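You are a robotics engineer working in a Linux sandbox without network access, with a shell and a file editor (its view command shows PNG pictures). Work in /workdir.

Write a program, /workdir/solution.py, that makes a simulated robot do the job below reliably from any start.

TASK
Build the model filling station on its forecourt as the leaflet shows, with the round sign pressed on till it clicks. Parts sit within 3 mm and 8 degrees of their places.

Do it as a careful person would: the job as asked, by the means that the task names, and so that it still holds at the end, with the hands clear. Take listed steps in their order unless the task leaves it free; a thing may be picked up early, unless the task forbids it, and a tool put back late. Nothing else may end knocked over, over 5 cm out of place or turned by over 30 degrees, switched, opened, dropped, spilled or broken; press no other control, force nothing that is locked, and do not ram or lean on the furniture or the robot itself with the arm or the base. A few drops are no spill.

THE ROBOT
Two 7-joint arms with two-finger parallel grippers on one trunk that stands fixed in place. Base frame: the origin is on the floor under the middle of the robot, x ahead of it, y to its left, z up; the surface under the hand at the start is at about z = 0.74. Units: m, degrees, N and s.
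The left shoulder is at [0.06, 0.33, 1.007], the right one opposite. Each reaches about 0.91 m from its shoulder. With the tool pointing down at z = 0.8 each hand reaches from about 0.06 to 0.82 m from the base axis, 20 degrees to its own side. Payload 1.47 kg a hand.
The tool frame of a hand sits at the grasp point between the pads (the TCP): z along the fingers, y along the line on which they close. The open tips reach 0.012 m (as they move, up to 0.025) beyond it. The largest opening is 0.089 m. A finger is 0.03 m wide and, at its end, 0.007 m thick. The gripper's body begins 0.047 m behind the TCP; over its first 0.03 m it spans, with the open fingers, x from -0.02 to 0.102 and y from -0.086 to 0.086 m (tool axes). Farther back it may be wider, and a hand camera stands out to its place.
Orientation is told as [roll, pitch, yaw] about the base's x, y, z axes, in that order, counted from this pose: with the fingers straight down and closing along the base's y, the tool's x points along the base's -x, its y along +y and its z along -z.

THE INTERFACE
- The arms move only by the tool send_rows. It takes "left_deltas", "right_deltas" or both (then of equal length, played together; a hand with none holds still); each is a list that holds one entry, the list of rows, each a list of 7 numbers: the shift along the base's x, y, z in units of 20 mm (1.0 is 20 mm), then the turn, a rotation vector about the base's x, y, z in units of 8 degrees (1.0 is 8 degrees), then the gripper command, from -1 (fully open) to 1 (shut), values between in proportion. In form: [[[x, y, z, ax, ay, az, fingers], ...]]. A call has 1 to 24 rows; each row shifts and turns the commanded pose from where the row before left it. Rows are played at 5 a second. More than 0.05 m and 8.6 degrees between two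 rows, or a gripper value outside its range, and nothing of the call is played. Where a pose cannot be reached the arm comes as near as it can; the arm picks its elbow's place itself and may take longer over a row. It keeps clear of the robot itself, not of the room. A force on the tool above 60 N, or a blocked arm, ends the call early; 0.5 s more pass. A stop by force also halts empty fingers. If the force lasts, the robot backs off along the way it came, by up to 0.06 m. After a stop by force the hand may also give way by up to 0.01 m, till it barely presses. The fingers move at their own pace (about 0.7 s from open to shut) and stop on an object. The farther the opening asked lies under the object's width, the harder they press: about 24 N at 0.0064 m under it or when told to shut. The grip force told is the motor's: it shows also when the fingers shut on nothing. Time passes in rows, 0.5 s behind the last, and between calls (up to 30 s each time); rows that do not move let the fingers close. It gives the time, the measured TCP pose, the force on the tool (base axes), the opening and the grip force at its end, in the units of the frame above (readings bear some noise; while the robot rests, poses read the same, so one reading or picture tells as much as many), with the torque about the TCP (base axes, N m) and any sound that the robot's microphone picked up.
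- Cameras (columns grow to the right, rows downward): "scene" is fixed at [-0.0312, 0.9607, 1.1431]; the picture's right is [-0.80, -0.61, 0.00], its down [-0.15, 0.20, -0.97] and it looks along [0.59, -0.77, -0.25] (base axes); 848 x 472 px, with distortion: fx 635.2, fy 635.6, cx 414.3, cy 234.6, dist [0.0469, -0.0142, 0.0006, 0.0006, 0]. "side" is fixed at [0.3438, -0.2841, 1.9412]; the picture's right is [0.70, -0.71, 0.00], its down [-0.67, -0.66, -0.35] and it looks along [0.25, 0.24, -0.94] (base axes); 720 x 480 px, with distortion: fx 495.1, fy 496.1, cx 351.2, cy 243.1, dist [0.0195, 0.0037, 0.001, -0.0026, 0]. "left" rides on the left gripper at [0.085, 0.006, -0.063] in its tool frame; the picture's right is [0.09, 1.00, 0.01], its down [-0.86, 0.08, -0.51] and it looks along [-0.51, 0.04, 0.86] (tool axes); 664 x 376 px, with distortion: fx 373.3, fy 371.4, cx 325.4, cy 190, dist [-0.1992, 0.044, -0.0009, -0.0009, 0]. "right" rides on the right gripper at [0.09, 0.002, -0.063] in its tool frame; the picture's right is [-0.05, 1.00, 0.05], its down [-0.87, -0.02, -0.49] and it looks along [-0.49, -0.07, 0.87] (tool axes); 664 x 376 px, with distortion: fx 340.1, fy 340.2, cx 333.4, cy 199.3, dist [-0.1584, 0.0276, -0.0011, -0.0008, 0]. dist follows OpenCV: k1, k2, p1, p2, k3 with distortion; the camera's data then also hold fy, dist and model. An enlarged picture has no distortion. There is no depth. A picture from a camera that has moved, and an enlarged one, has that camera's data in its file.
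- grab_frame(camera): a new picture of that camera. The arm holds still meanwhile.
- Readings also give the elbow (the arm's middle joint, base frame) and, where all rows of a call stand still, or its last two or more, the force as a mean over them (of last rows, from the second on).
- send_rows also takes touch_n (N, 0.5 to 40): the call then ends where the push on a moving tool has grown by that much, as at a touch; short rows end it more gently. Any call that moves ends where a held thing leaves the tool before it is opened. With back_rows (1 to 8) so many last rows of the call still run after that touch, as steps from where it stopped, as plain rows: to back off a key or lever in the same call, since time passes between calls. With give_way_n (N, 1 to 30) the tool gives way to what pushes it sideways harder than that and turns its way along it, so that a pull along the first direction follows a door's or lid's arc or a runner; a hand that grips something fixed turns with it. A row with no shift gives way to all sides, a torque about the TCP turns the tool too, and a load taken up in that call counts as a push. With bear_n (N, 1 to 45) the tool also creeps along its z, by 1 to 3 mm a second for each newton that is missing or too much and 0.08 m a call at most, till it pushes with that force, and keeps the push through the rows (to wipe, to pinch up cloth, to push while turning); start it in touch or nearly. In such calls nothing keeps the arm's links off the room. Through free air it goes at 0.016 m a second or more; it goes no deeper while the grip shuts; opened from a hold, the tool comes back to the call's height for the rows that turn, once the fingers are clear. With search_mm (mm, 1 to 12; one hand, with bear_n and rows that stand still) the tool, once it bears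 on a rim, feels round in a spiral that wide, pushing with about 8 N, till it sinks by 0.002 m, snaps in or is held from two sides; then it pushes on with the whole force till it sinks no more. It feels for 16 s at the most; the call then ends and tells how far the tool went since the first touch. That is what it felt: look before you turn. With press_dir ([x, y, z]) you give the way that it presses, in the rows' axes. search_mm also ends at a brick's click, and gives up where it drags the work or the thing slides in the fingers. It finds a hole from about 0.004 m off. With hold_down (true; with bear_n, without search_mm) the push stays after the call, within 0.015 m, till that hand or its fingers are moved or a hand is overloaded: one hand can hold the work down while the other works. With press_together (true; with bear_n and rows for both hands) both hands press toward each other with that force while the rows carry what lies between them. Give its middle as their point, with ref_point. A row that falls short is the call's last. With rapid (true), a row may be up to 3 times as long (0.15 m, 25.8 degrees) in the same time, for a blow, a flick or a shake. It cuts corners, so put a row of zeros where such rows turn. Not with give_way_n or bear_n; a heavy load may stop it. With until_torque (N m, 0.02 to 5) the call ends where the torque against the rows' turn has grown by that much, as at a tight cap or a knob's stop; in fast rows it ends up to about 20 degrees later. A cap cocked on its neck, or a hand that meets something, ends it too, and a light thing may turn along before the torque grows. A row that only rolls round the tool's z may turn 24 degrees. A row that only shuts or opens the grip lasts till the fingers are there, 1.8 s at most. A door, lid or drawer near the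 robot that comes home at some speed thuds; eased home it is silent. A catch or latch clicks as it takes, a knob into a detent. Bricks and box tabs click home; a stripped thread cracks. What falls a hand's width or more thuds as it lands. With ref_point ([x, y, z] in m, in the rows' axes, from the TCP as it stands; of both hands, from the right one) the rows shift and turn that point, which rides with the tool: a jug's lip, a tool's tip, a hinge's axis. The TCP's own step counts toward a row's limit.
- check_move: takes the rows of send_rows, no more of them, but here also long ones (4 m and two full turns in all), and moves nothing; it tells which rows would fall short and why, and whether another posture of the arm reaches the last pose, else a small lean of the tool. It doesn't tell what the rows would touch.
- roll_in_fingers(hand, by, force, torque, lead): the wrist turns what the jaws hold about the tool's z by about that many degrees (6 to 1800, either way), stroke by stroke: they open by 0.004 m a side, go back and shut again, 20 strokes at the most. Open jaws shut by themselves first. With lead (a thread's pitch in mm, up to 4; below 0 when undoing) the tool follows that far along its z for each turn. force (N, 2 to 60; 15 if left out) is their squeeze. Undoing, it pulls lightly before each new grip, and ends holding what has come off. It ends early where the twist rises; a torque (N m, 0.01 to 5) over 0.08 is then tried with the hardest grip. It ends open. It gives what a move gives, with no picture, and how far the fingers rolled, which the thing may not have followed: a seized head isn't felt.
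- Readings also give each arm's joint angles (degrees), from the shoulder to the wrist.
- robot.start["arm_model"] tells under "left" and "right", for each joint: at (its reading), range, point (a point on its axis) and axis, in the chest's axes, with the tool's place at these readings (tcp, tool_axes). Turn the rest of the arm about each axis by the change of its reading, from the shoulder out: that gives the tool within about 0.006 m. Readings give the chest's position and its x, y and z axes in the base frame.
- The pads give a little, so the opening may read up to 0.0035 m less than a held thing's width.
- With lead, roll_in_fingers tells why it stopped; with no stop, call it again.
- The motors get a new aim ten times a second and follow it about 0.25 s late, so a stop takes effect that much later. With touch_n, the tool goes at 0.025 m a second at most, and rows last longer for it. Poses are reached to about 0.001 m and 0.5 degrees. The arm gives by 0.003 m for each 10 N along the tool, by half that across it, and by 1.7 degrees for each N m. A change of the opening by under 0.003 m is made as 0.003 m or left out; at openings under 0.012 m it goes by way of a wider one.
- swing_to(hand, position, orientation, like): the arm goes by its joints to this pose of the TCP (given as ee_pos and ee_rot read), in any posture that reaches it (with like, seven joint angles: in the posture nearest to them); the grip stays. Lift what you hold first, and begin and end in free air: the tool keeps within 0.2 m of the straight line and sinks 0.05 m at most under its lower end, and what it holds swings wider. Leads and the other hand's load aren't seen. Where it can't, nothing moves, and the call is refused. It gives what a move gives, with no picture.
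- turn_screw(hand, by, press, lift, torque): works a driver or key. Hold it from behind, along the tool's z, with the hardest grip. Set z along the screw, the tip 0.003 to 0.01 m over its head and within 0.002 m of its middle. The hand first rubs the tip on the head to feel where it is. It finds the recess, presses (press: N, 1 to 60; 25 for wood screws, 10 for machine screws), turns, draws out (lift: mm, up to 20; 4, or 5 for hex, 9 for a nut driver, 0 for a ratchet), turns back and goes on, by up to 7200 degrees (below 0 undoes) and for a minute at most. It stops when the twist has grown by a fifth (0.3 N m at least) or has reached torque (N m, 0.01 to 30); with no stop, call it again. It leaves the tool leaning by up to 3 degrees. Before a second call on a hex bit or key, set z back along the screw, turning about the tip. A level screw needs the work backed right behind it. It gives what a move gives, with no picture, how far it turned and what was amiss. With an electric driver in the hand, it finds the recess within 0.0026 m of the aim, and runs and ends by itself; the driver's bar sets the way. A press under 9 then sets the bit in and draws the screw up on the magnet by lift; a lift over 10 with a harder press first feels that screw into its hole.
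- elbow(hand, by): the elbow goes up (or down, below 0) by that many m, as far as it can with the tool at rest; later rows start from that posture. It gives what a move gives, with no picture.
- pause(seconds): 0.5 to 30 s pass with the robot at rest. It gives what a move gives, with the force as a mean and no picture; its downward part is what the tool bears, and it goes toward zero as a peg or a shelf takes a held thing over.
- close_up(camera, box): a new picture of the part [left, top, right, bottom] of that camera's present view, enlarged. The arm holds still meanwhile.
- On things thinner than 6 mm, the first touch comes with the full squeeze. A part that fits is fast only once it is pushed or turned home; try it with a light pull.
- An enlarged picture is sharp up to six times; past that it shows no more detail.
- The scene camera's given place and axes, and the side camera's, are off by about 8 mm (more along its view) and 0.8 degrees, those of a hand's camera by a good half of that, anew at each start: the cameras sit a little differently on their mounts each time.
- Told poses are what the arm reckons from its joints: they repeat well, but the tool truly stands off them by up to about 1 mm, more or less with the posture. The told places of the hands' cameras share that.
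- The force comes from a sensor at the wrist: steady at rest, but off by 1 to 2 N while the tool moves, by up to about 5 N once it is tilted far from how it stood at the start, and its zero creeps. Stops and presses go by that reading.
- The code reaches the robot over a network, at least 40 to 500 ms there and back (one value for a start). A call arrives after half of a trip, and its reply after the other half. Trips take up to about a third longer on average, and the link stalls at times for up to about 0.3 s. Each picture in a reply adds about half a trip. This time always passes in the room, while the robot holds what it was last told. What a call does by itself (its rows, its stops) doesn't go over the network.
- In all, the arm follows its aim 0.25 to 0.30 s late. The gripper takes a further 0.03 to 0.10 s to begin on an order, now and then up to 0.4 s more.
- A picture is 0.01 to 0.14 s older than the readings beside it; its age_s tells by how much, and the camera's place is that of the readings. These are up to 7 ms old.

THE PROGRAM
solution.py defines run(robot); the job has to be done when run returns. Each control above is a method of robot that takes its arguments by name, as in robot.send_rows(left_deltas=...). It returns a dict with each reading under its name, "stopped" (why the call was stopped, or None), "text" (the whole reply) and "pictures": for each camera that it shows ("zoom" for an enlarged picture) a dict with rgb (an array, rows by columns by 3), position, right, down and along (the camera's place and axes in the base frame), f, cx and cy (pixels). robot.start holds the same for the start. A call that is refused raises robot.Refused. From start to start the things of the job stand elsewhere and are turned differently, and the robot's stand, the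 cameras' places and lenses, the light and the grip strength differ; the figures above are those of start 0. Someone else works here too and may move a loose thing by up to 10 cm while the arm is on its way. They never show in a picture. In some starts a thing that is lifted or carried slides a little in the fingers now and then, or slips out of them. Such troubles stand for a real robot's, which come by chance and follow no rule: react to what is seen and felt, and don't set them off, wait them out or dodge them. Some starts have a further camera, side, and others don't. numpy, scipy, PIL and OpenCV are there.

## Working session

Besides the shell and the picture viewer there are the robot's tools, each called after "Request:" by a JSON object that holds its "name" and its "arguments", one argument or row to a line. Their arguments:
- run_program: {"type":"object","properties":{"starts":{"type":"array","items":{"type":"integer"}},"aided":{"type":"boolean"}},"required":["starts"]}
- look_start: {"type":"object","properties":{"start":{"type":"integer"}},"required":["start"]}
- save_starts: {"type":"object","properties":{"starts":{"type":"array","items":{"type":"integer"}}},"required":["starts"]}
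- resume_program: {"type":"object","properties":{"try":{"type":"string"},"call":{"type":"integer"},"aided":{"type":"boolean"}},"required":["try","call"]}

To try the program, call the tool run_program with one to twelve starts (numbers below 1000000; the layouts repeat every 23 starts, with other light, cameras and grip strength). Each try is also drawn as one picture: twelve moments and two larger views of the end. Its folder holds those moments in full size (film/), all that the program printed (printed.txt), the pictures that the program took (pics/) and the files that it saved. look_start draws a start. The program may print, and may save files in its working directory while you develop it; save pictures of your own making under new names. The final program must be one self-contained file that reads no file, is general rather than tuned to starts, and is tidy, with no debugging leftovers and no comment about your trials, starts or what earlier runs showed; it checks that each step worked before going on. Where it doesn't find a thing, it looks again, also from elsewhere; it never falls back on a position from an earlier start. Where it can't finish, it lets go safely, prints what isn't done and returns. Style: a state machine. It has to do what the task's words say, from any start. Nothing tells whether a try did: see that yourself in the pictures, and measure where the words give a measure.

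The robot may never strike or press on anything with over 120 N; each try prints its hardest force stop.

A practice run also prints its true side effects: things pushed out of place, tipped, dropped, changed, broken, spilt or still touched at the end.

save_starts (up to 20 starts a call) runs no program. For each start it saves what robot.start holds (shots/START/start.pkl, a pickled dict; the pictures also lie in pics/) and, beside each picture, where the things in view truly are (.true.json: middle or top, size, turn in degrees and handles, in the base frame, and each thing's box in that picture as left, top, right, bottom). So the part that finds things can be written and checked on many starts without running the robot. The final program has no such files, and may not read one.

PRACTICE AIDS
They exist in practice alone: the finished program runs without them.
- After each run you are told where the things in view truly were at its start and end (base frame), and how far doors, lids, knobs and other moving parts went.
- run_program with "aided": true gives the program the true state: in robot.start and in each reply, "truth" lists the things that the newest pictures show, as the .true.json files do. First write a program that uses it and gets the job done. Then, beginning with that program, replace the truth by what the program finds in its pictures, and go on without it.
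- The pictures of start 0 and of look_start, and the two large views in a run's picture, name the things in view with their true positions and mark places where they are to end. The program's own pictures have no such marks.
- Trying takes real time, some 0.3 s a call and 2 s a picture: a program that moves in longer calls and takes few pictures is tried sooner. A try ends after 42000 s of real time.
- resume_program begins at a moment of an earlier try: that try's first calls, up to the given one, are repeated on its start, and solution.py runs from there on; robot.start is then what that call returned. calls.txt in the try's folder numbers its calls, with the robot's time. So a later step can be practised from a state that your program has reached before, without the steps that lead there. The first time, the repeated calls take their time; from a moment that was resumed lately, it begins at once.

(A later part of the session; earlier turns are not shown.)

View /workdir/tmp/side0.png

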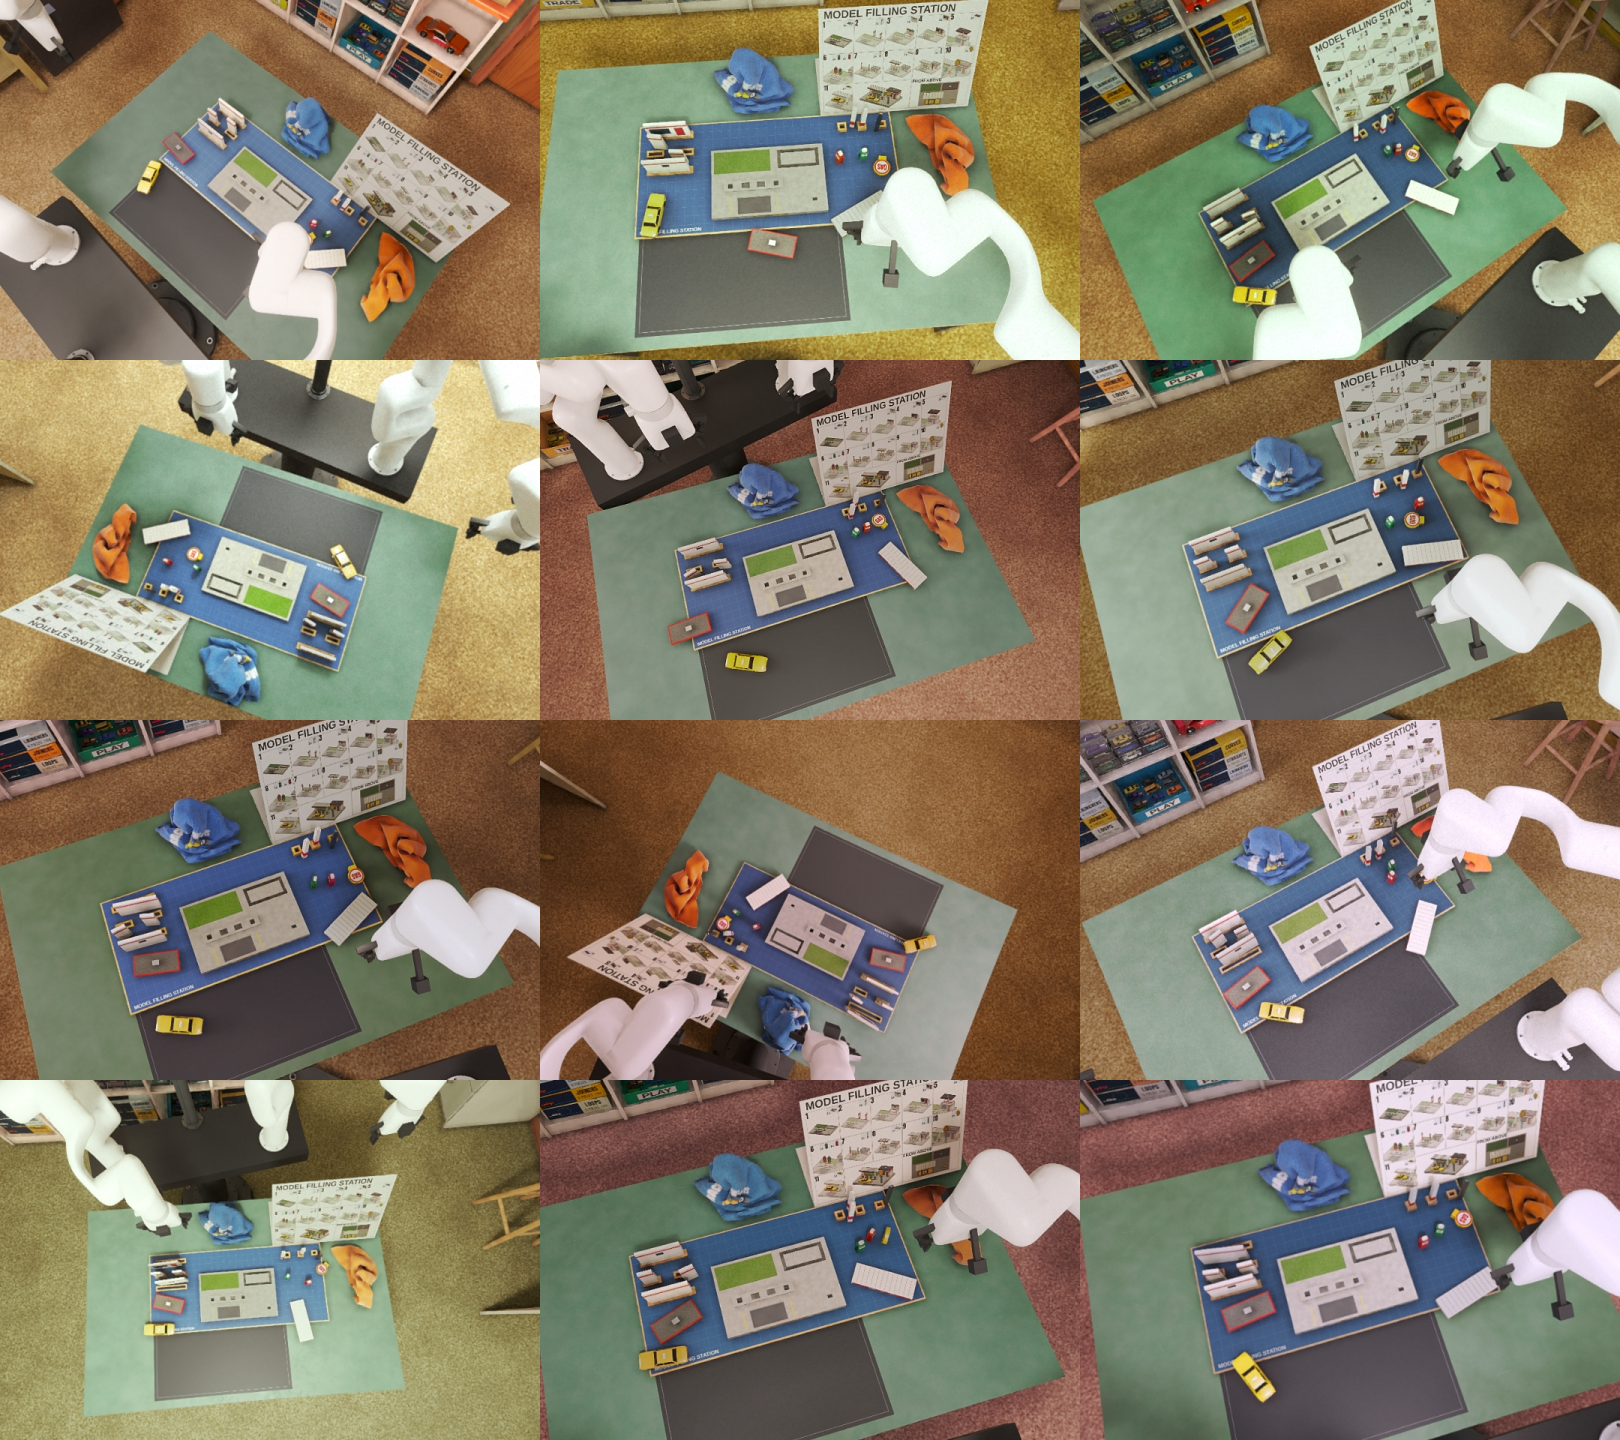

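View /workdir/tmp/scene0.png

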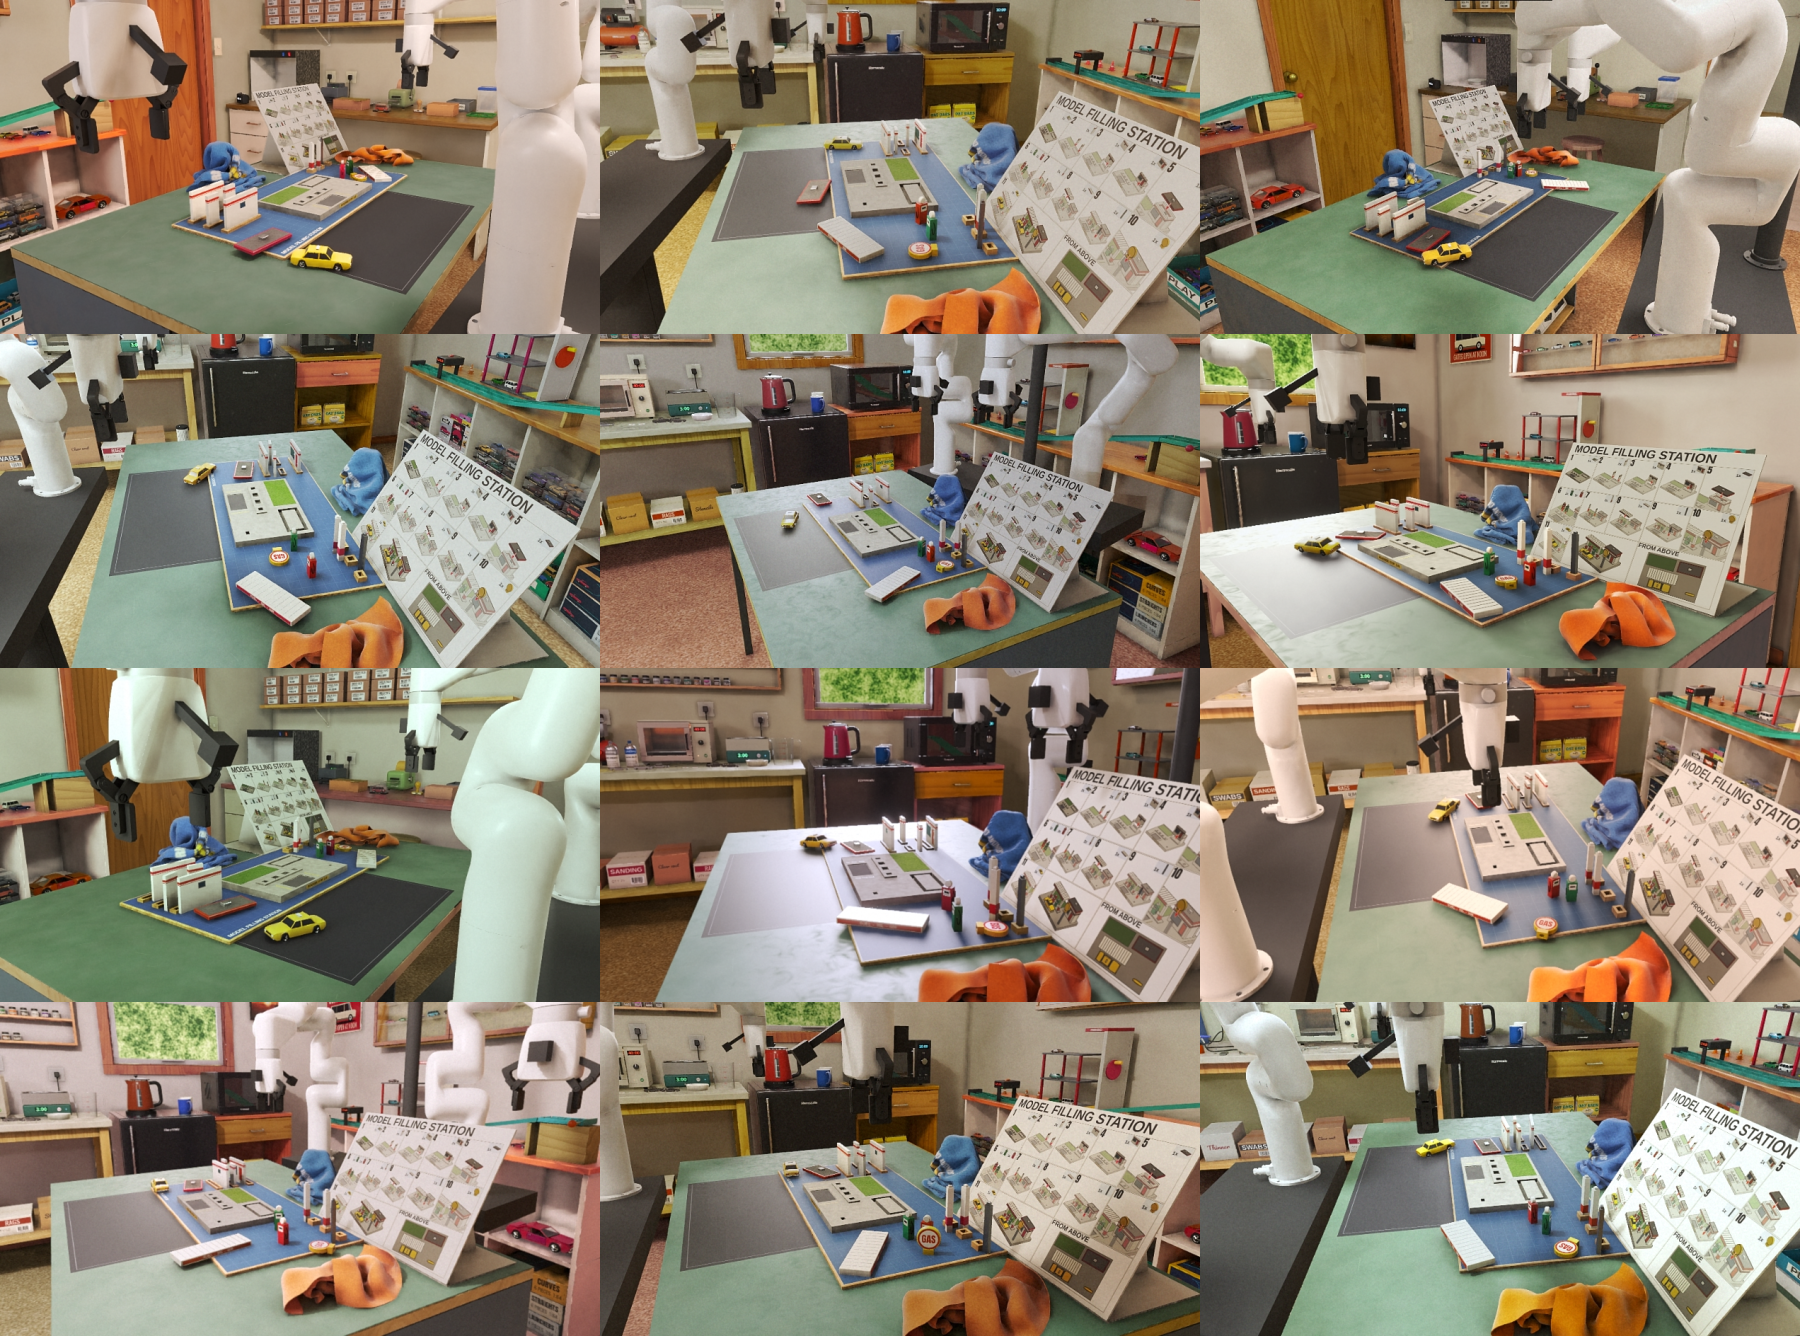

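View /workdir/tmp/side1.png

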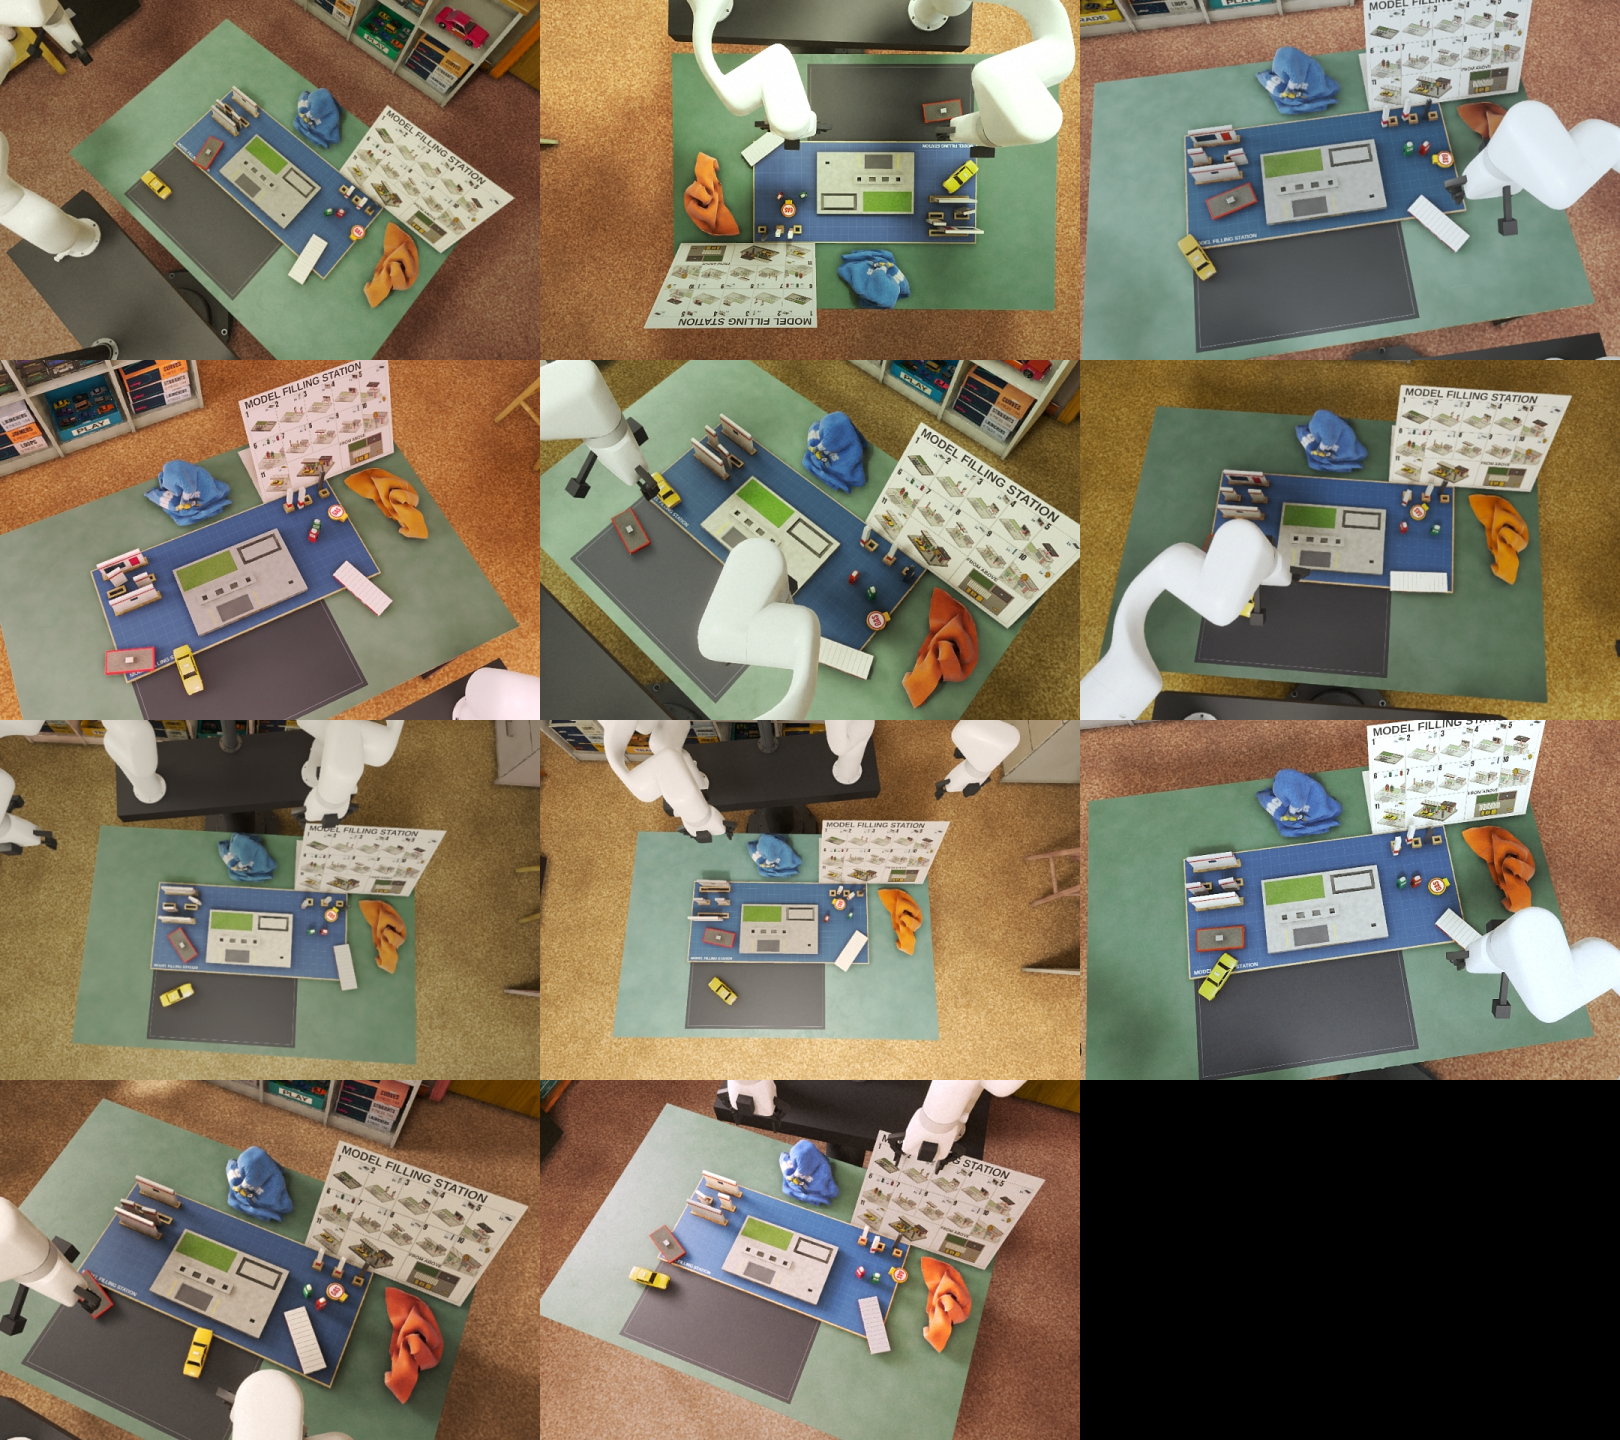

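```bash
cd /workdir; cat > /tmp/lst.py <<'E'
import json,glob,pickle
A={}
for s in range(23):
    d=pickle.load(open(f'shots/{s}/start.pkl','rb'))
    T={}
    for f in glob.glob(f'shots/{s}/pics/*.true.json'):
        for t in json.load(open(f))['things']:
            if 'size' not in t: print(s,t); continue
            T[(t['name'],tuple(t['centre']))]=t
    g=lambda n:[(t['centre'],t['yaw'],t['tilt']) for k,t in T.items() if k[0]==n]
    print(s,len(T),list(d['pictures'])[-1],'FC',g('plaster forecourt'),'sign',g('round sign'),'L',d['left_ee_pos'],'R',d['right_ee_pos'])
E
python3 /tmp/lst.py
```

```text
0 15 side FC [([0.626, -0.005, 0.758], -86.0, 0)] sign [([0.622, -0.224, 0.754], -103.0, 93)] L [0.4616, 0.6545, 1.0414] R [0.4627, -0.232, 1.0472]
1 14 side FC [([0.661, 0.03, 0.767], -82.0, 0)] sign [([0.725, -0.269, 0.764], -92.0, 93)] L [0.4452, 0.6737, 0.9758] R [0.4509, -0.235, 1.0486]
2 15 side FC [([0.653, 0.003, 0.761], -98.0, 0)] sign [([0.61, -0.299, 0.757], -158.0, 93)] L [0.4274, 0.1765, 1.0532] R [0.4519, -0.2836, 0.9907]
3 13 side FC [] sign [([0.661, -0.127, 0.756], 2.0, 93)] L [0.334, 0.6224, 1.0378] R [0.3686, -0.133, 1.0794]
4 {'name': 'club t-shirt', 'centre': [0.4, 0.021, 0.77], 'corners': [[0.471, -0.035, 0.745], [0.489, 0.11, 0.737], [0.319, 0.08, 0.739], [0.32, -0.074, 0.735]], 'top_z': 0.868, 'own_corners': [[0.424, 0.099, 0.735], [0.423, 0.017, 0.735], [0.301, 0.025, 0.736], [0.479, 0.064, 0.738]], 'lies_open': 0.17, 'neck': [0.328, -0.058, 0.735], 'box': [248, 137, 346, 212]}
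4 {'name': 'club t-shirt', 'centre': [0.4, 0.021, 0.77], 'corners': [[0.471, -0.035, 0.745], [0.489, 0.11, 0.737], [0.319, 0.08, 0.739], [0.32, -0.074, 0.735]], 'top_z': 0.868, 'own_corners': [[0.424, 0.099, 0.735], [0.423, 0.017, 0.735], [0.301, 0.025, 0.736], [0.479, 0.064, 0.738]], 'lies_open': 0.17, 'neck': [0.328, -0.058, 0.735], 'box': [452, 198, 522, 274]}
4 {'name': 'club t-shirt', 'centre': [0.4, 0.021, 0.77], 'corners': [[0.471, -0.035, 0.745], [0.489, 0.11, 0.737], [0.319, 0.08, 0.739], [0.32, -0.074, 0.735]], 'top_z': 0.868, 'own_corners': [[0.424, 0.099, 0.735], [0.423, 0.017, 0.735], [0.301, 0.025, 0.736], [0.479, 0.064, 0.738]], 'lies_open': 0.17, 'neck': [0.328, -0.058, 0.735], 'box': [376, 9, 531, 172]}
4 {'name': 'club t-shirt', 'centre': [0.4, 0.021, 0.77], 'corners': [[0.471, -0.035, 0.745], [0.489, 0.11, 0.737], [0.319, 0.08, 0.739], [0.32, -0.074, 0.735]], 'top_z': 0.868, 'own_corners': [[0.424, 0.099, 0.735], [0.423, 0.017, 0.735], [0.301, 0.025, 0.736], [0.479, 0.064, 0.738]], 'lies_open': 0.17, 'neck': [0.328, -0.058, 0.735], 'box': [76, -5, 275, 165]}
4 14 side FC [] sign [([0.685, 0.3, 0.748], -80.0, 93)] L [0.4107, 0.2135, 1.09] R [0.3698, -0.1293, 1.0777]
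5 15 side FC [([0.651, -0.006, 0.762], -83.0, 0)] sign [([0.701, -0.257, 0.759], 161.0, 93)] L [0.4574, 0.6589, 0.992] R [0.4119, -0.2112, 1.0219]
6 14 side FC [([0.64, 0.059, 0.768], -85.0, 0)] sign [([0.686, -0.272, 0.764], -85.0, 93)] L [0.3514, 0.6055, 1.0199] R [0.4172, -0.2006, 1.0368]
7 {'name': 'club t-shirt', 'centre': [0.366, -0.093, 0.783], 'corners': [[0.442, -0.144, 0.757], [0.447, 0.002, 0.749], [0.281, -0.042, 0.752], [0.294, -0.195, 0.747]], 'top_z': 0.88, 'own_corners': [[0.384, -0.014, 0.748], [0.39, -0.096, 0.747], [0.268, -0.098, 0.749], [0.441, -0.045, 0.75]], 'lies_open': 0.17, 'neck': [0.302, -0.178, 0.747], 'box': [289, 356, 361, 448]}
7 {'name': 'club t-shirt', 'centre': [0.366, -0.093, 0.783], 'corners': [[0.442, -0.144, 0.757], [0.447, 0.002, 0.749], [0.281, -0.042, 0.752], [0.294, -0.195, 0.747]], 'top_z': 0.88, 'own_corners': [[0.384, -0.014, 0.748], [0.39, -0.096, 0.747], [0.268, -0.098, 0.749], [0.441, -0.045, 0.75]], 'lies_open': 0.17, 'neck': [0.302, -0.178, 0.747], 'box': [520, 201, 613, 303]}
7 {'name': 'club t-shirt', 'centre': [0.366, -0.093, 0.783], 'corners': [[0.442, -0.144, 0.757], [0.447, 0.002, 0.749], [0.281, -0.042, 0.752], [0.294, -0.195, 0.747]], 'top_z': 0.88, 'own_corners': [[0.384, -0.014, 0.748], [0.39, -0.096, 0.747], [0.268, -0.098, 0.749], [0.441, -0.045, 0.75]], 'lies_open': 0.17, 'neck': [0.302, -0.178, 0.747], 'box': [347, -15, 538, 126]}
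7 {'name': 'club t-shirt', 'centre': [0.366, -0.093, 0.783], 'corners': [[0.442, -0.144, 0.757], [0.447, 0.002, 0.749], [0.281, -0.042, 0.752], [0.294, -0.195, 0.747]], 'top_z': 0.88, 'own_corners': [[0.384, -0.014, 0.748], [0.39, -0.096, 0.747], [0.268, -0.098, 0.749], [0.441, -0.045, 0.75]], 'lies_open': 0.17, 'neck': [0.302, -0.178, 0.747], 'box': [-17, -30, 234, 109]}
7 15 side FC [] sign [([0.612, 0.218, 0.76], -114.0, 93)] L [0.44, 0.1435, 1.0398] R [0.424, -0.1854, 1.0449]
8 16 side FC [([0.605, -0.016, 0.765], -90.0, 0)] sign [([0.595, -0.349, 0.762], 150.0, 93)] L [0.4739, 0.6386, 1.026] R [0.5069, -0.2582, 1.009]
9 {'name': 'club t-shirt', 'centre': [0.394, 0.042, 0.771], 'corners': [[0.471, -0.009, 0.745], [0.475, 0.138, 0.737], [0.309, 0.093, 0.74], [0.323, -0.06, 0.735]], 'top_z': 0.868, 'own_corners': [[0.412, 0.121, 0.736], [0.418, 0.039, 0.735], [0.296, 0.037, 0.737], [0.469, 0.091, 0.738]], 'lies_open': 0.17, 'neck': [0.33, -0.043, 0.736], 'box': [264, 162, 339, 220]}
9 {'name': 'club t-shirt', 'centre': [0.394, 0.042, 0.771], 'corners': [[0.471, -0.009, 0.745], [0.475, 0.138, 0.737], [0.309, 0.093, 0.74], [0.323, -0.06, 0.735]], 'top_z': 0.868, 'own_corners': [[0.412, 0.121, 0.736], [0.418, 0.039, 0.735], [0.296, 0.037, 0.737], [0.469, 0.091, 0.738]], 'lies_open': 0.17, 'neck': [0.33, -0.043, 0.736], 'box': [403, 207, 477, 288]}
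9 {'name': 'club t-shirt', 'centre': [0.394, 0.042, 0.771], 'corners': [[0.471, -0.009, 0.745], [0.475, 0.138, 0.737], [0.309, 0.093, 0.74], [0.323, -0.06, 0.735]], 'top_z': 0.868, 'own_corners': [[0.412, 0.121, 0.736], [0.418, 0.039, 0.735], [0.296, 0.037, 0.737], [0.469, 0.091, 0.738]], 'lies_open': 0.17, 'neck': [0.33, -0.043, 0.736], 'box': [394, -25, 636, 176]}
9 {'name': 'club t-shirt', 'centre': [0.394, 0.042, 0.771], 'corners': [[0.471, -0.009, 0.745], [0.475, 0.138, 0.737], [0.309, 0.093, 0.74], [0.323, -0.06, 0.735]], 'top_z': 0.868, 'own_corners': [[0.412, 0.121, 0.736], [0.418, 0.039, 0.735], [0.296, 0.037, 0.737], [0.469, 0.091, 0.738]], 'lies_open': 0.17, 'neck': [0.33, -0.043, 0.736], 'box': [-23, 155, 27, 213]}
9 15 side FC [] sign [([0.664, 0.387, 0.747], 30.0, 90)] L [0.3152, 0.6387, 1.034] R [0.4446, -0.1287, 0.9938]
10 15 side FC [([0.614, -0.007, 0.766], -88.0, 0)] sign [([0.67, -0.308, 0.782], 150.0, 0)] L [0.4692, 0.6446, 1.0218] R [0.5461, -0.355, 1.0336]
11 14 side FC [([0.6, 0.157, 0.766], -90.0, 0)] sign [([0.674, -0.166, 0.763], -50.0, 93)] L [0.3087, 0.6439, 1.0694] R [0.4362, -0.1539, 1.0311]
12 13 side FC [] sign [([0.699, -0.309, 0.753], 90.0, 93)] L [0.4543, 0.6644, 1.0258] R [0.3397, -0.6162, 1.0034]
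13 15 side FC [([0.594, 0.157, 0.748], -88.0, 0)] sign [([0.682, -0.078, 0.744], 90.0, 93)] L [0.4642, 0.3242, 1.0521] R [0.4595, -0.0571, 1.0004]
14 13 side FC [] sign [([0.637, -0.182, 0.764], -6.0, 93)] L [0.3183, 0.6364, 1.1067] R [0.4339, -0.1615, 1.0634]
15 13 side FC [] sign [([0.684, -0.291, 0.76], 113.0, 93)] L [0.4511, 0.6669, 1.0206] R [0.3419, -0.6138, 1.0981]
16 15 side FC [([0.621, 0.014, 0.765], -91.0, 0)] sign [([0.621, -0.322, 0.761], -120.0, 93)] L [0.4545, 0.1843, 1.0639] R [0.4199, -0.1949, 1.0295]
17 15 side FC [([0.613, 0.03, 0.765], -91.0, 0)] sign [([0.709, -0.218, 0.761], -140.0, 93)] L [0.4453, 0.1271, 1.0527] R [0.3433, -0.6124, 1.0813]
18 {'name': 'club t-shirt', 'centre': [0.383, 0.019, 0.784], 'corners': [[0.459, -0.032, 0.759], [0.465, 0.115, 0.751], [0.298, 0.071, 0.753], [0.312, -0.083, 0.749]], 'top_z': 0.882, 'own_corners': [[0.401, 0.099, 0.749], [0.407, 0.016, 0.749], [0.285, 0.015, 0.75], [0.459, 0.068, 0.752]], 'lies_open': 0.17, 'neck': [0.319, -0.065, 0.749], 'box': [290, 150, 369, 216]}
18 {'name': 'club t-shirt', 'centre': [0.383, 0.019, 0.784], 'corners': [[0.459, -0.032, 0.759], [0.465, 0.115, 0.751], [0.298, 0.071, 0.753], [0.312, -0.083, 0.749]], 'top_z': 0.882, 'own_corners': [[0.401, 0.099, 0.749], [0.407, 0.016, 0.749], [0.285, 0.015, 0.75], [0.459, 0.068, 0.752]], 'lies_open': 0.17, 'neck': [0.319, -0.065, 0.749], 'box': [452, 180, 540, 274]}
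18 {'name': 'club t-shirt', 'centre': [0.383, 0.019, 0.784], 'corners': [[0.459, -0.032, 0.759], [0.465, 0.115, 0.751], [0.298, 0.071, 0.753], [0.312, -0.083, 0.749]], 'top_z': 0.882, 'own_corners': [[0.401, 0.099, 0.749], [0.407, 0.016, 0.749], [0.285, 0.015, 0.75], [0.459, 0.068, 0.752]], 'lies_open': 0.17, 'neck': [0.319, -0.065, 0.749], 'box': [657, 75, 691, 151]}
18 {'name': 'club t-shirt', 'centre': [0.383, 0.019, 0.784], 'corners': [[0.459, -0.032, 0.759], [0.465, 0.115, 0.751], [0.298, 0.071, 0.753], [0.312, -0.083, 0.749]], 'top_z': 0.882, 'own_corners': [[0.401, 0.099, 0.749], [0.407, 0.016, 0.749], [0.285, 0.015, 0.75], [0.459, 0.068, 0.752]], 'lies_open': 0.17, 'neck': [0.319, -0.065, 0.749], 'box': [46, -59, 265, 117]}
18 14 side FC [] sign [([0.623, 0.313, 0.762], 48.0, 93)] L [0.3985, 0.2356, 1.0997] R [0.3848, -0.5644, 1.0687]
19 {'name': 'club t-shirt', 'centre': [0.412, -0.022, 0.77], 'corners': [[0.49, -0.07, 0.745], [0.49, 0.077, 0.737], [0.325, 0.027, 0.739], [0.344, -0.126, 0.735]], 'top_z': 0.868, 'own_corners': [[0.427, 0.058, 0.735], [0.436, -0.024, 0.735], [0.314, -0.029, 0.737], [0.486, 0.03, 0.738]], 'lies_open': 0.17, 'neck': [0.35, -0.108, 0.735], 'box': [275, 151, 350, 209]}
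19 {'name': 'club t-shirt', 'centre': [0.412, -0.022, 0.77], 'corners': [[0.49, -0.07, 0.745], [0.49, 0.077, 0.737], [0.325, 0.027, 0.739], [0.344, -0.126, 0.735]], 'top_z': 0.868, 'own_corners': [[0.427, 0.058, 0.735], [0.436, -0.024, 0.735], [0.314, -0.029, 0.737], [0.486, 0.03, 0.738]], 'lies_open': 0.17, 'neck': [0.35, -0.108, 0.735], 'box': [359, 161, 445, 250]}
19 {'name': 'club t-shirt', 'centre': [0.412, -0.022, 0.77], 'corners': [[0.49, -0.07, 0.745], [0.49, 0.077, 0.737], [0.325, 0.027, 0.739], [0.344, -0.126, 0.735]], 'top_z': 0.868, 'own_corners': [[0.427, 0.058, 0.735], [0.436, -0.024, 0.735], [0.314, -0.029, 0.737], [0.486, 0.03, 0.738]], 'lies_open': 0.17, 'neck': [0.35, -0.108, 0.735], 'box': [405, -33, 618, 181]}
19 {'name': 'club t-shirt', 'centre': [0.412, -0.022, 0.77], 'corners': [[0.49, -0.07, 0.745], [0.49, 0.077, 0.737], [0.325, 0.027, 0.739], [0.344, -0.126, 0.735]], 'top_z': 0.868, 'own_corners': [[0.427, 0.058, 0.735], [0.436, -0.024, 0.735], [0.314, -0.029, 0.737], [0.486, 0.03, 0.738]], 'lies_open': 0.17, 'neck': [0.35, -0.108, 0.735]}
19 15 side FC [] sign [([0.636, 0.222, 0.748], 149.0, 93)] L [0.3408, 0.6159, 0.9986] R [0.4276, -0.1786, 1.0433]
20 13 side FC [] sign [([0.687, -0.079, 0.748], -156.0, 93)] L [0.2802, 0.6651, 1.0608] R [0.4494, -0.1121, 1.0167]
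21 15 side FC [([0.634, 0.153, 0.763], -86.0, 0)] sign [([0.747, -0.121, 0.759], 166.0, 93)] L [0.4048, 0.3004, 1.0571] R [0.3735, -0.1175, 1.0669]
22 {'name': 'club t-shirt', 'centre': [0.355, -0.082, 0.767], 'corners': [[0.432, -0.131, 0.742], [0.434, 0.015, 0.734], [0.268, -0.032, 0.736], [0.285, -0.185, 0.732]], 'top_z': 0.865, 'own_corners': [[0.371, -0.002, 0.732], [0.379, -0.084, 0.732], [0.256, -0.088, 0.734], [0.429, -0.032, 0.735]], 'lies_open': 0.17, 'neck': [0.292, -0.168, 0.732], 'box': [319, 79, 399, 168]}
22 {'name': 'club t-shirt', 'centre': [0.355, -0.082, 0.767], 'corners': [[0.432, -0.131, 0.742], [0.434, 0.015, 0.734], [0.268, -0.032, 0.736], [0.285, -0.185, 0.732]], 'top_z': 0.865, 'own_corners': [[0.371, -0.002, 0.732], [0.379, -0.084, 0.732], [0.256, -0.088, 0.734], [0.429, -0.032, 0.735]], 'lies_open': 0.17, 'neck': [0.292, -0.168, 0.732], 'box': [195, 165, 330, 257]}
22 {'name': 'club t-shirt', 'centre': [0.355, -0.082, 0.767], 'corners': [[0.432, -0.131, 0.742], [0.434, 0.015, 0.734], [0.268, -0.032, 0.736], [0.285, -0.185, 0.732]], 'top_z': 0.865, 'own_corners': [[0.371, -0.002, 0.732], [0.379, -0.084, 0.732], [0.256, -0.088, 0.734], [0.429, -0.032, 0.735]], 'lies_open': 0.17, 'neck': [0.292, -0.168, 0.732], 'box': [343, -28, 540, 84]}
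22 {'name': 'club t-shirt', 'centre': [0.355, -0.082, 0.767], 'corners': [[0.432, -0.131, 0.742], [0.434, 0.015, 0.734], [0.268, -0.032, 0.736], [0.285, -0.185, 0.732]], 'top_z': 0.865, 'own_corners': [[0.371, -0.002, 0.732], [0.379, -0.084, 0.732], [0.256, -0.088, 0.734], [0.429, -0.032, 0.735]], 'lies_open': 0.17, 'neck': [0.292, -0.168, 0.732], 'box': [-12, -4, 153, 132]}
22 15 side FC [] sign [([0.618, 0.263, 0.744], 165.0, 95)] L [0.439, 0.2159, 1.0332] R [0.423, -0.1884, 1.0442]
```

```bash
cd /workdir; cat > solution.py <<'E'
import numpy as np, pickle
def run(robot):
    r=robot.close_up(camera="scene", box=[480,140,830,450])
    print(r['text']); z=r['pictures']['zoom']; print({k:(v if k!='rgb' else v.shape) for k,v in z.items()})
    for b in ([510,165,680,270],[650,165,820,275],[500,240,670,340],[640,245,810,350],[480,300,650,400],[600,310,770,440]):
        r=robot.close_up(camera="scene", box=b)
    print(robot.start.get('truth'))
    print([m for m in dir(robot) if not m.startswith('_')])
E
```

```text
(no output)
```

Request:
{"name": "run_program", "arguments": {
  "starts": [5],
  "aided": true
}}

```text
start 5: the program ran to its end; ended at 1 s after 7 calls; force stops 0; side effects: none; picture: runs/003_start5/film.png
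truly, at the start (base frame, m): shop front middle [0.67, 0.26, 0.79], turned 97.0 degrees; long shop wall middle [0.774, 0.272, 0.79], turned 97.0 degrees; short shop wall middle [0.717, 0.306, 0.79], turned -173.0 degrees; short shop wall middle [0.727, 0.226, 0.79], turned -173.0 degrees; shop roof middle [0.584, 0.227, 0.762], turned -45.0 degrees; red fuel pump middle [0.738, -0.281, 0.782], turned -89.0 degrees; green fuel pump middle [0.706, -0.189, 0.782], turned 21.0 degrees; canopy column middle [0.801, -0.178, 0.803], turned 7.0 degrees; canopy column middle [0.805, -0.257, 0.803], turned 81.0 degrees; station canopy middle [0.6, -0.276, 0.758], turned 82.0 degrees; sign pole middle [0.833, -0.307, 0.802], turned 93.0 degrees; model taxi middle [0.461, 0.193, 0.765], turned 121.0 degrees; round sign middle [0.701, -0.257, 0.759], turned 161.0 degrees; plaster forecourt middle [0.651, -0.006, 0.762], turned -83.0 degrees; blue project board middle [0.681, -0.003, 0.754], turned -83.0 degrees
truly, at the end (base frame, m): shop front middle [0.67, 0.26, 0.79], turned 97.0 degrees; long shop wall middle [0.774, 0.272, 0.79], turned 97.0 degrees; short shop wall middle [0.717, 0.306, 0.79], turned -173.0 degrees; short shop wall middle [0.727, 0.226, 0.79], turned -173.0 degrees; shop roof middle [0.584, 0.227, 0.762], turned -45.0 degrees; red fuel pump middle [0.738, -0.281, 0.782], turned -89.0 degrees; green fuel pump middle [0.706, -0.189, 0.782], turned 21.0 degrees; canopy column middle [0.801, -0.178, 0.803], turned 7.0 degrees; canopy column middle [0.805, -0.257, 0.803], turned 81.0 degrees; station canopy middle [0.6, -0.276, 0.758], turned 82.0 degrees; sign pole middle [0.833, -0.307, 0.802], turned 93.0 degrees; model taxi middle [0.461, 0.193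, 0.765], turned 121.0 degrees; round sign middle [0.701, -0.257, 0.759], turned 161.0 degrees; plaster forecourt middle [0.651, -0.006, 0.762], turned -83.0 degrees; blue project board middle [0.681, -0.003, 0.754], turned -83.0 degrees
1.54 times; it has an f, cx and cy of its own
{'position': array([ 0.162 , -0.9488,  1.097 ]), 'right': array([ 0.8176, -0.5758,  0.    ]), 'down': array([-0.1147, -0.1628, -0.98  ]), 'along': array([ 0.5643,  0.8012, -0.1991]), 'f': 1009.1, 'cx': 166.5, 'cy': 154.2, 'age_s': 0.117, 'rgb': (475, 848, 3)}
[{'name': 'shop front', 'centre': [0.67, 0.26, 0.79], 'size': [0.11, 0.008, 0.076], 'yaw': 97.0, 'tilt': 0, 'foot_top_z': [0.752, 0.828]}, {'name': 'long shop wall', 'centre': [0.774, 0.272, 0.79], 'size': [0.11, 0.008, 0.076], 'yaw': 97.0, 'tilt': 0, 'foot_top_z': [0.752, 0.828]}, {'name': 'short shop wall', 'centre': [0.717, 0.306, 0.79], 'size': [0.01, 0.035, 0.076], 'yaw': -173.0, 'tilt': 0, 'foot_top_z': [0.752, 0.828]}, {'name': 'short shop wall', 'centre': [0.727, 0.226, 0.79], 'size': [0.01, 0.035, 0.076], 'yaw': -173.0, 'tilt': 0, 'foot_top_z': [0.752, 0.828]}, {'name': 'shop roof', 'centre': [0.584, 0.227, 0.762], 'size': [0.118, 0.057, 0.019], 'yaw': -45.0, 'tilt': 0, 'foot_top_z': [0.752, 0.771]}, {'name': 'red fuel pump', 'centre': [0.738, -0.281, 0.782], 'size': [0.02, 0.014, 0.059], 'yaw': -89.0, 'tilt': 0, 'foot_top_z': [0.752, 0.811]}, {'name': 'green fuel pump', 'centre': [0.706, -0.189, 0.782], 'size': [0.02, 0.014, 0.059], 'yaw': 21.0, 'tilt': 0, 'foot_top_z': [0.752, 0.811]}, {'name': 'canopy column', 'centre': [0.801, -0.178, 0.803], 'size': [0.012, 0.012, 0.101], 'yaw': 7.0, 'tilt': 0, 'foot_top_z': [0.752, 0.853]}, {'name': 'canopy column', 'centre': [0.805, -0.257, 0.803], 'size': [0.012, 0.012, 0.101], 'yaw': 81.0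, 'tilt': 0, 'foot_top_z': [0.752, 0.853]}, {'name': 'station canopy', 'centre': [0.6, -0.276, 0.758], 'size': [0.156, 0.054, 0.012], 'yaw': 82.0, 'tilt': 0, 'foot_top_z': [0.752, 0.764]}, {'name': 'sign pole', 'centre': [0.833, -0.307, 0.802], 'size': [0.012, 0.008, 0.1], 'yaw': 93.0, 'tilt': 0, 'foot_top_z': [0.752, 0.852]}, {'name': 'model taxi', 'centre': [0.461, 0.193, 0.765], 'size': [0.113, 0.042, 0.033], 'yaw': 121.0, 'tilt': 11, 'foot_top_z': [0.744, 0.785]}, {'name': 'round sign', 'centre': [0.701, -0.257, 0.759], 'size': [0.044, 0.014, 0.053], 'yaw': 161.0, 'tilt': 93, 'foot_top_z': [0.75, 0.767]}, {'name': 'plaster forecourt', 'centre': [0.651, -0.006, 0.762], 'size': [0.3, 0.19, 0.02], 'yaw': -83.0, 'tilt': 0, 'foot_top_z': [0.752, 0.772]}, {'name': 'blue project board', 'centre': [0.681, -0.003, 0.754], 'size': [0.7, 0.32, 0.02], 'yaw': -83.0, 'tilt': 0, 'foot_top_z': [0.744, 0.764]}]
['Refused', 'start']
```

```bash
cd /workdir; ls runs/003_start5 runs/003_start5/*/; head -c 600 runs/003_start5/printed.txt; cat runs/003_start5/calls.txt
```

```text
runs/003_start5:
calls.txt
film
film.png
pics
printed.txt
solution.py

runs/003_start5/film/:
00_0s.png
01_0s.png
02_0s.png
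03_0s.png
04_0s.png
05_0s.png
06_1s.png
07_1s.png
08_1s.png
09_1s.png
10_1s.png
11_1s.png

runs/003_start5/pics/:
000_left.json
000_left.png
000_right.json
000_right.png
000_scene.json
000_scene.png
000_side.json
000_side.png
001_zoom.json
001_zoom.png
002_zoom.json
002_zoom.png
003_zoom.json
003_zoom.png
004_zoom.json
004_zoom.png
005_zoom.json
005_zoom.png
006_zoom.json
006_zoom.png
007_zoom.json
007_zoom.png
1.54 times; it has an f, cx and cy of its own
{'position': array([ 0.162 , -0.9488,  1.097 ]), 'right': array([ 0.8176, -0.5758,  0.    ]), 'down': array([-0.1147, -0.1628, -0.98  ]), 'along': array([ 0.5643,  0.8012, -0.1991]), 'f': 1009.1, 'cx': 166.5, 'cy': 154.2, 'age_s': 0.117, 'rgb': (475, 848, 3)}
[{'name': 'shop front', 'centre': [0.67, 0.26, 0.79], 'size': [0.11, 0.008, 0.076], 'yaw': 97.0, 'tilt': 0, 'foot_top_z': [0.752, 0.828]}, {'name': 'long shop wall', 'centre': [0.774, 0.272, 0.79], 'size': [0.11, 0.008, 0.076], 'yaw': 97.0, 'tilt': 0, 'foot_top_z': [0.752, 0.828]}, {'name': 's1 0.1 s close_up
2 0.2 s close_up
3 0.4 s close_up
4 0.5 s close_up
5 0.6 s close_up
6 0.8 s close_up
7 0.9 s close_up
```

View /workdir/runs/003_start5/film.png

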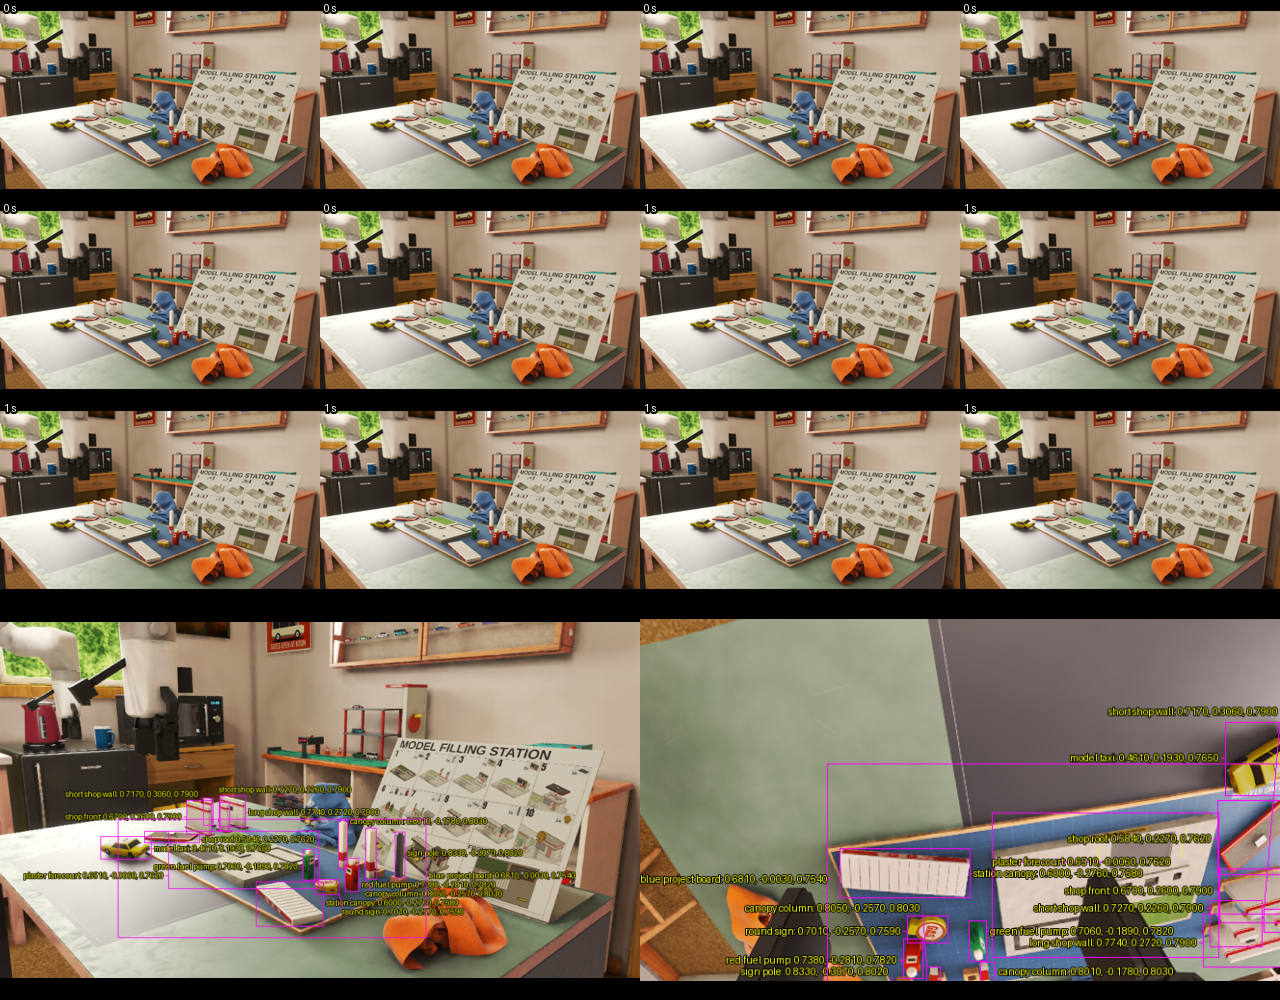

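```bash
cd /workdir; python3 -c "
import cv2,numpy as np
ims=[cv2.imread(f'runs/003_start5/pics/00{i}_zoom.png') for i in range(2,8)]
print([i.shape for i in ims])
ims=[cv2.resize(i,(848,476)) for i in ims]
cv2.imwrite('tmp/leaf.png',np.vstack([np.hstack(ims[i*2:i*2+2]) for i in range(3)]))"
```

```text
[(475, 848, 3), (475, 848, 3), (475, 848, 3), (475, 848, 3), (475, 848, 3), (475, 848, 3)]
```

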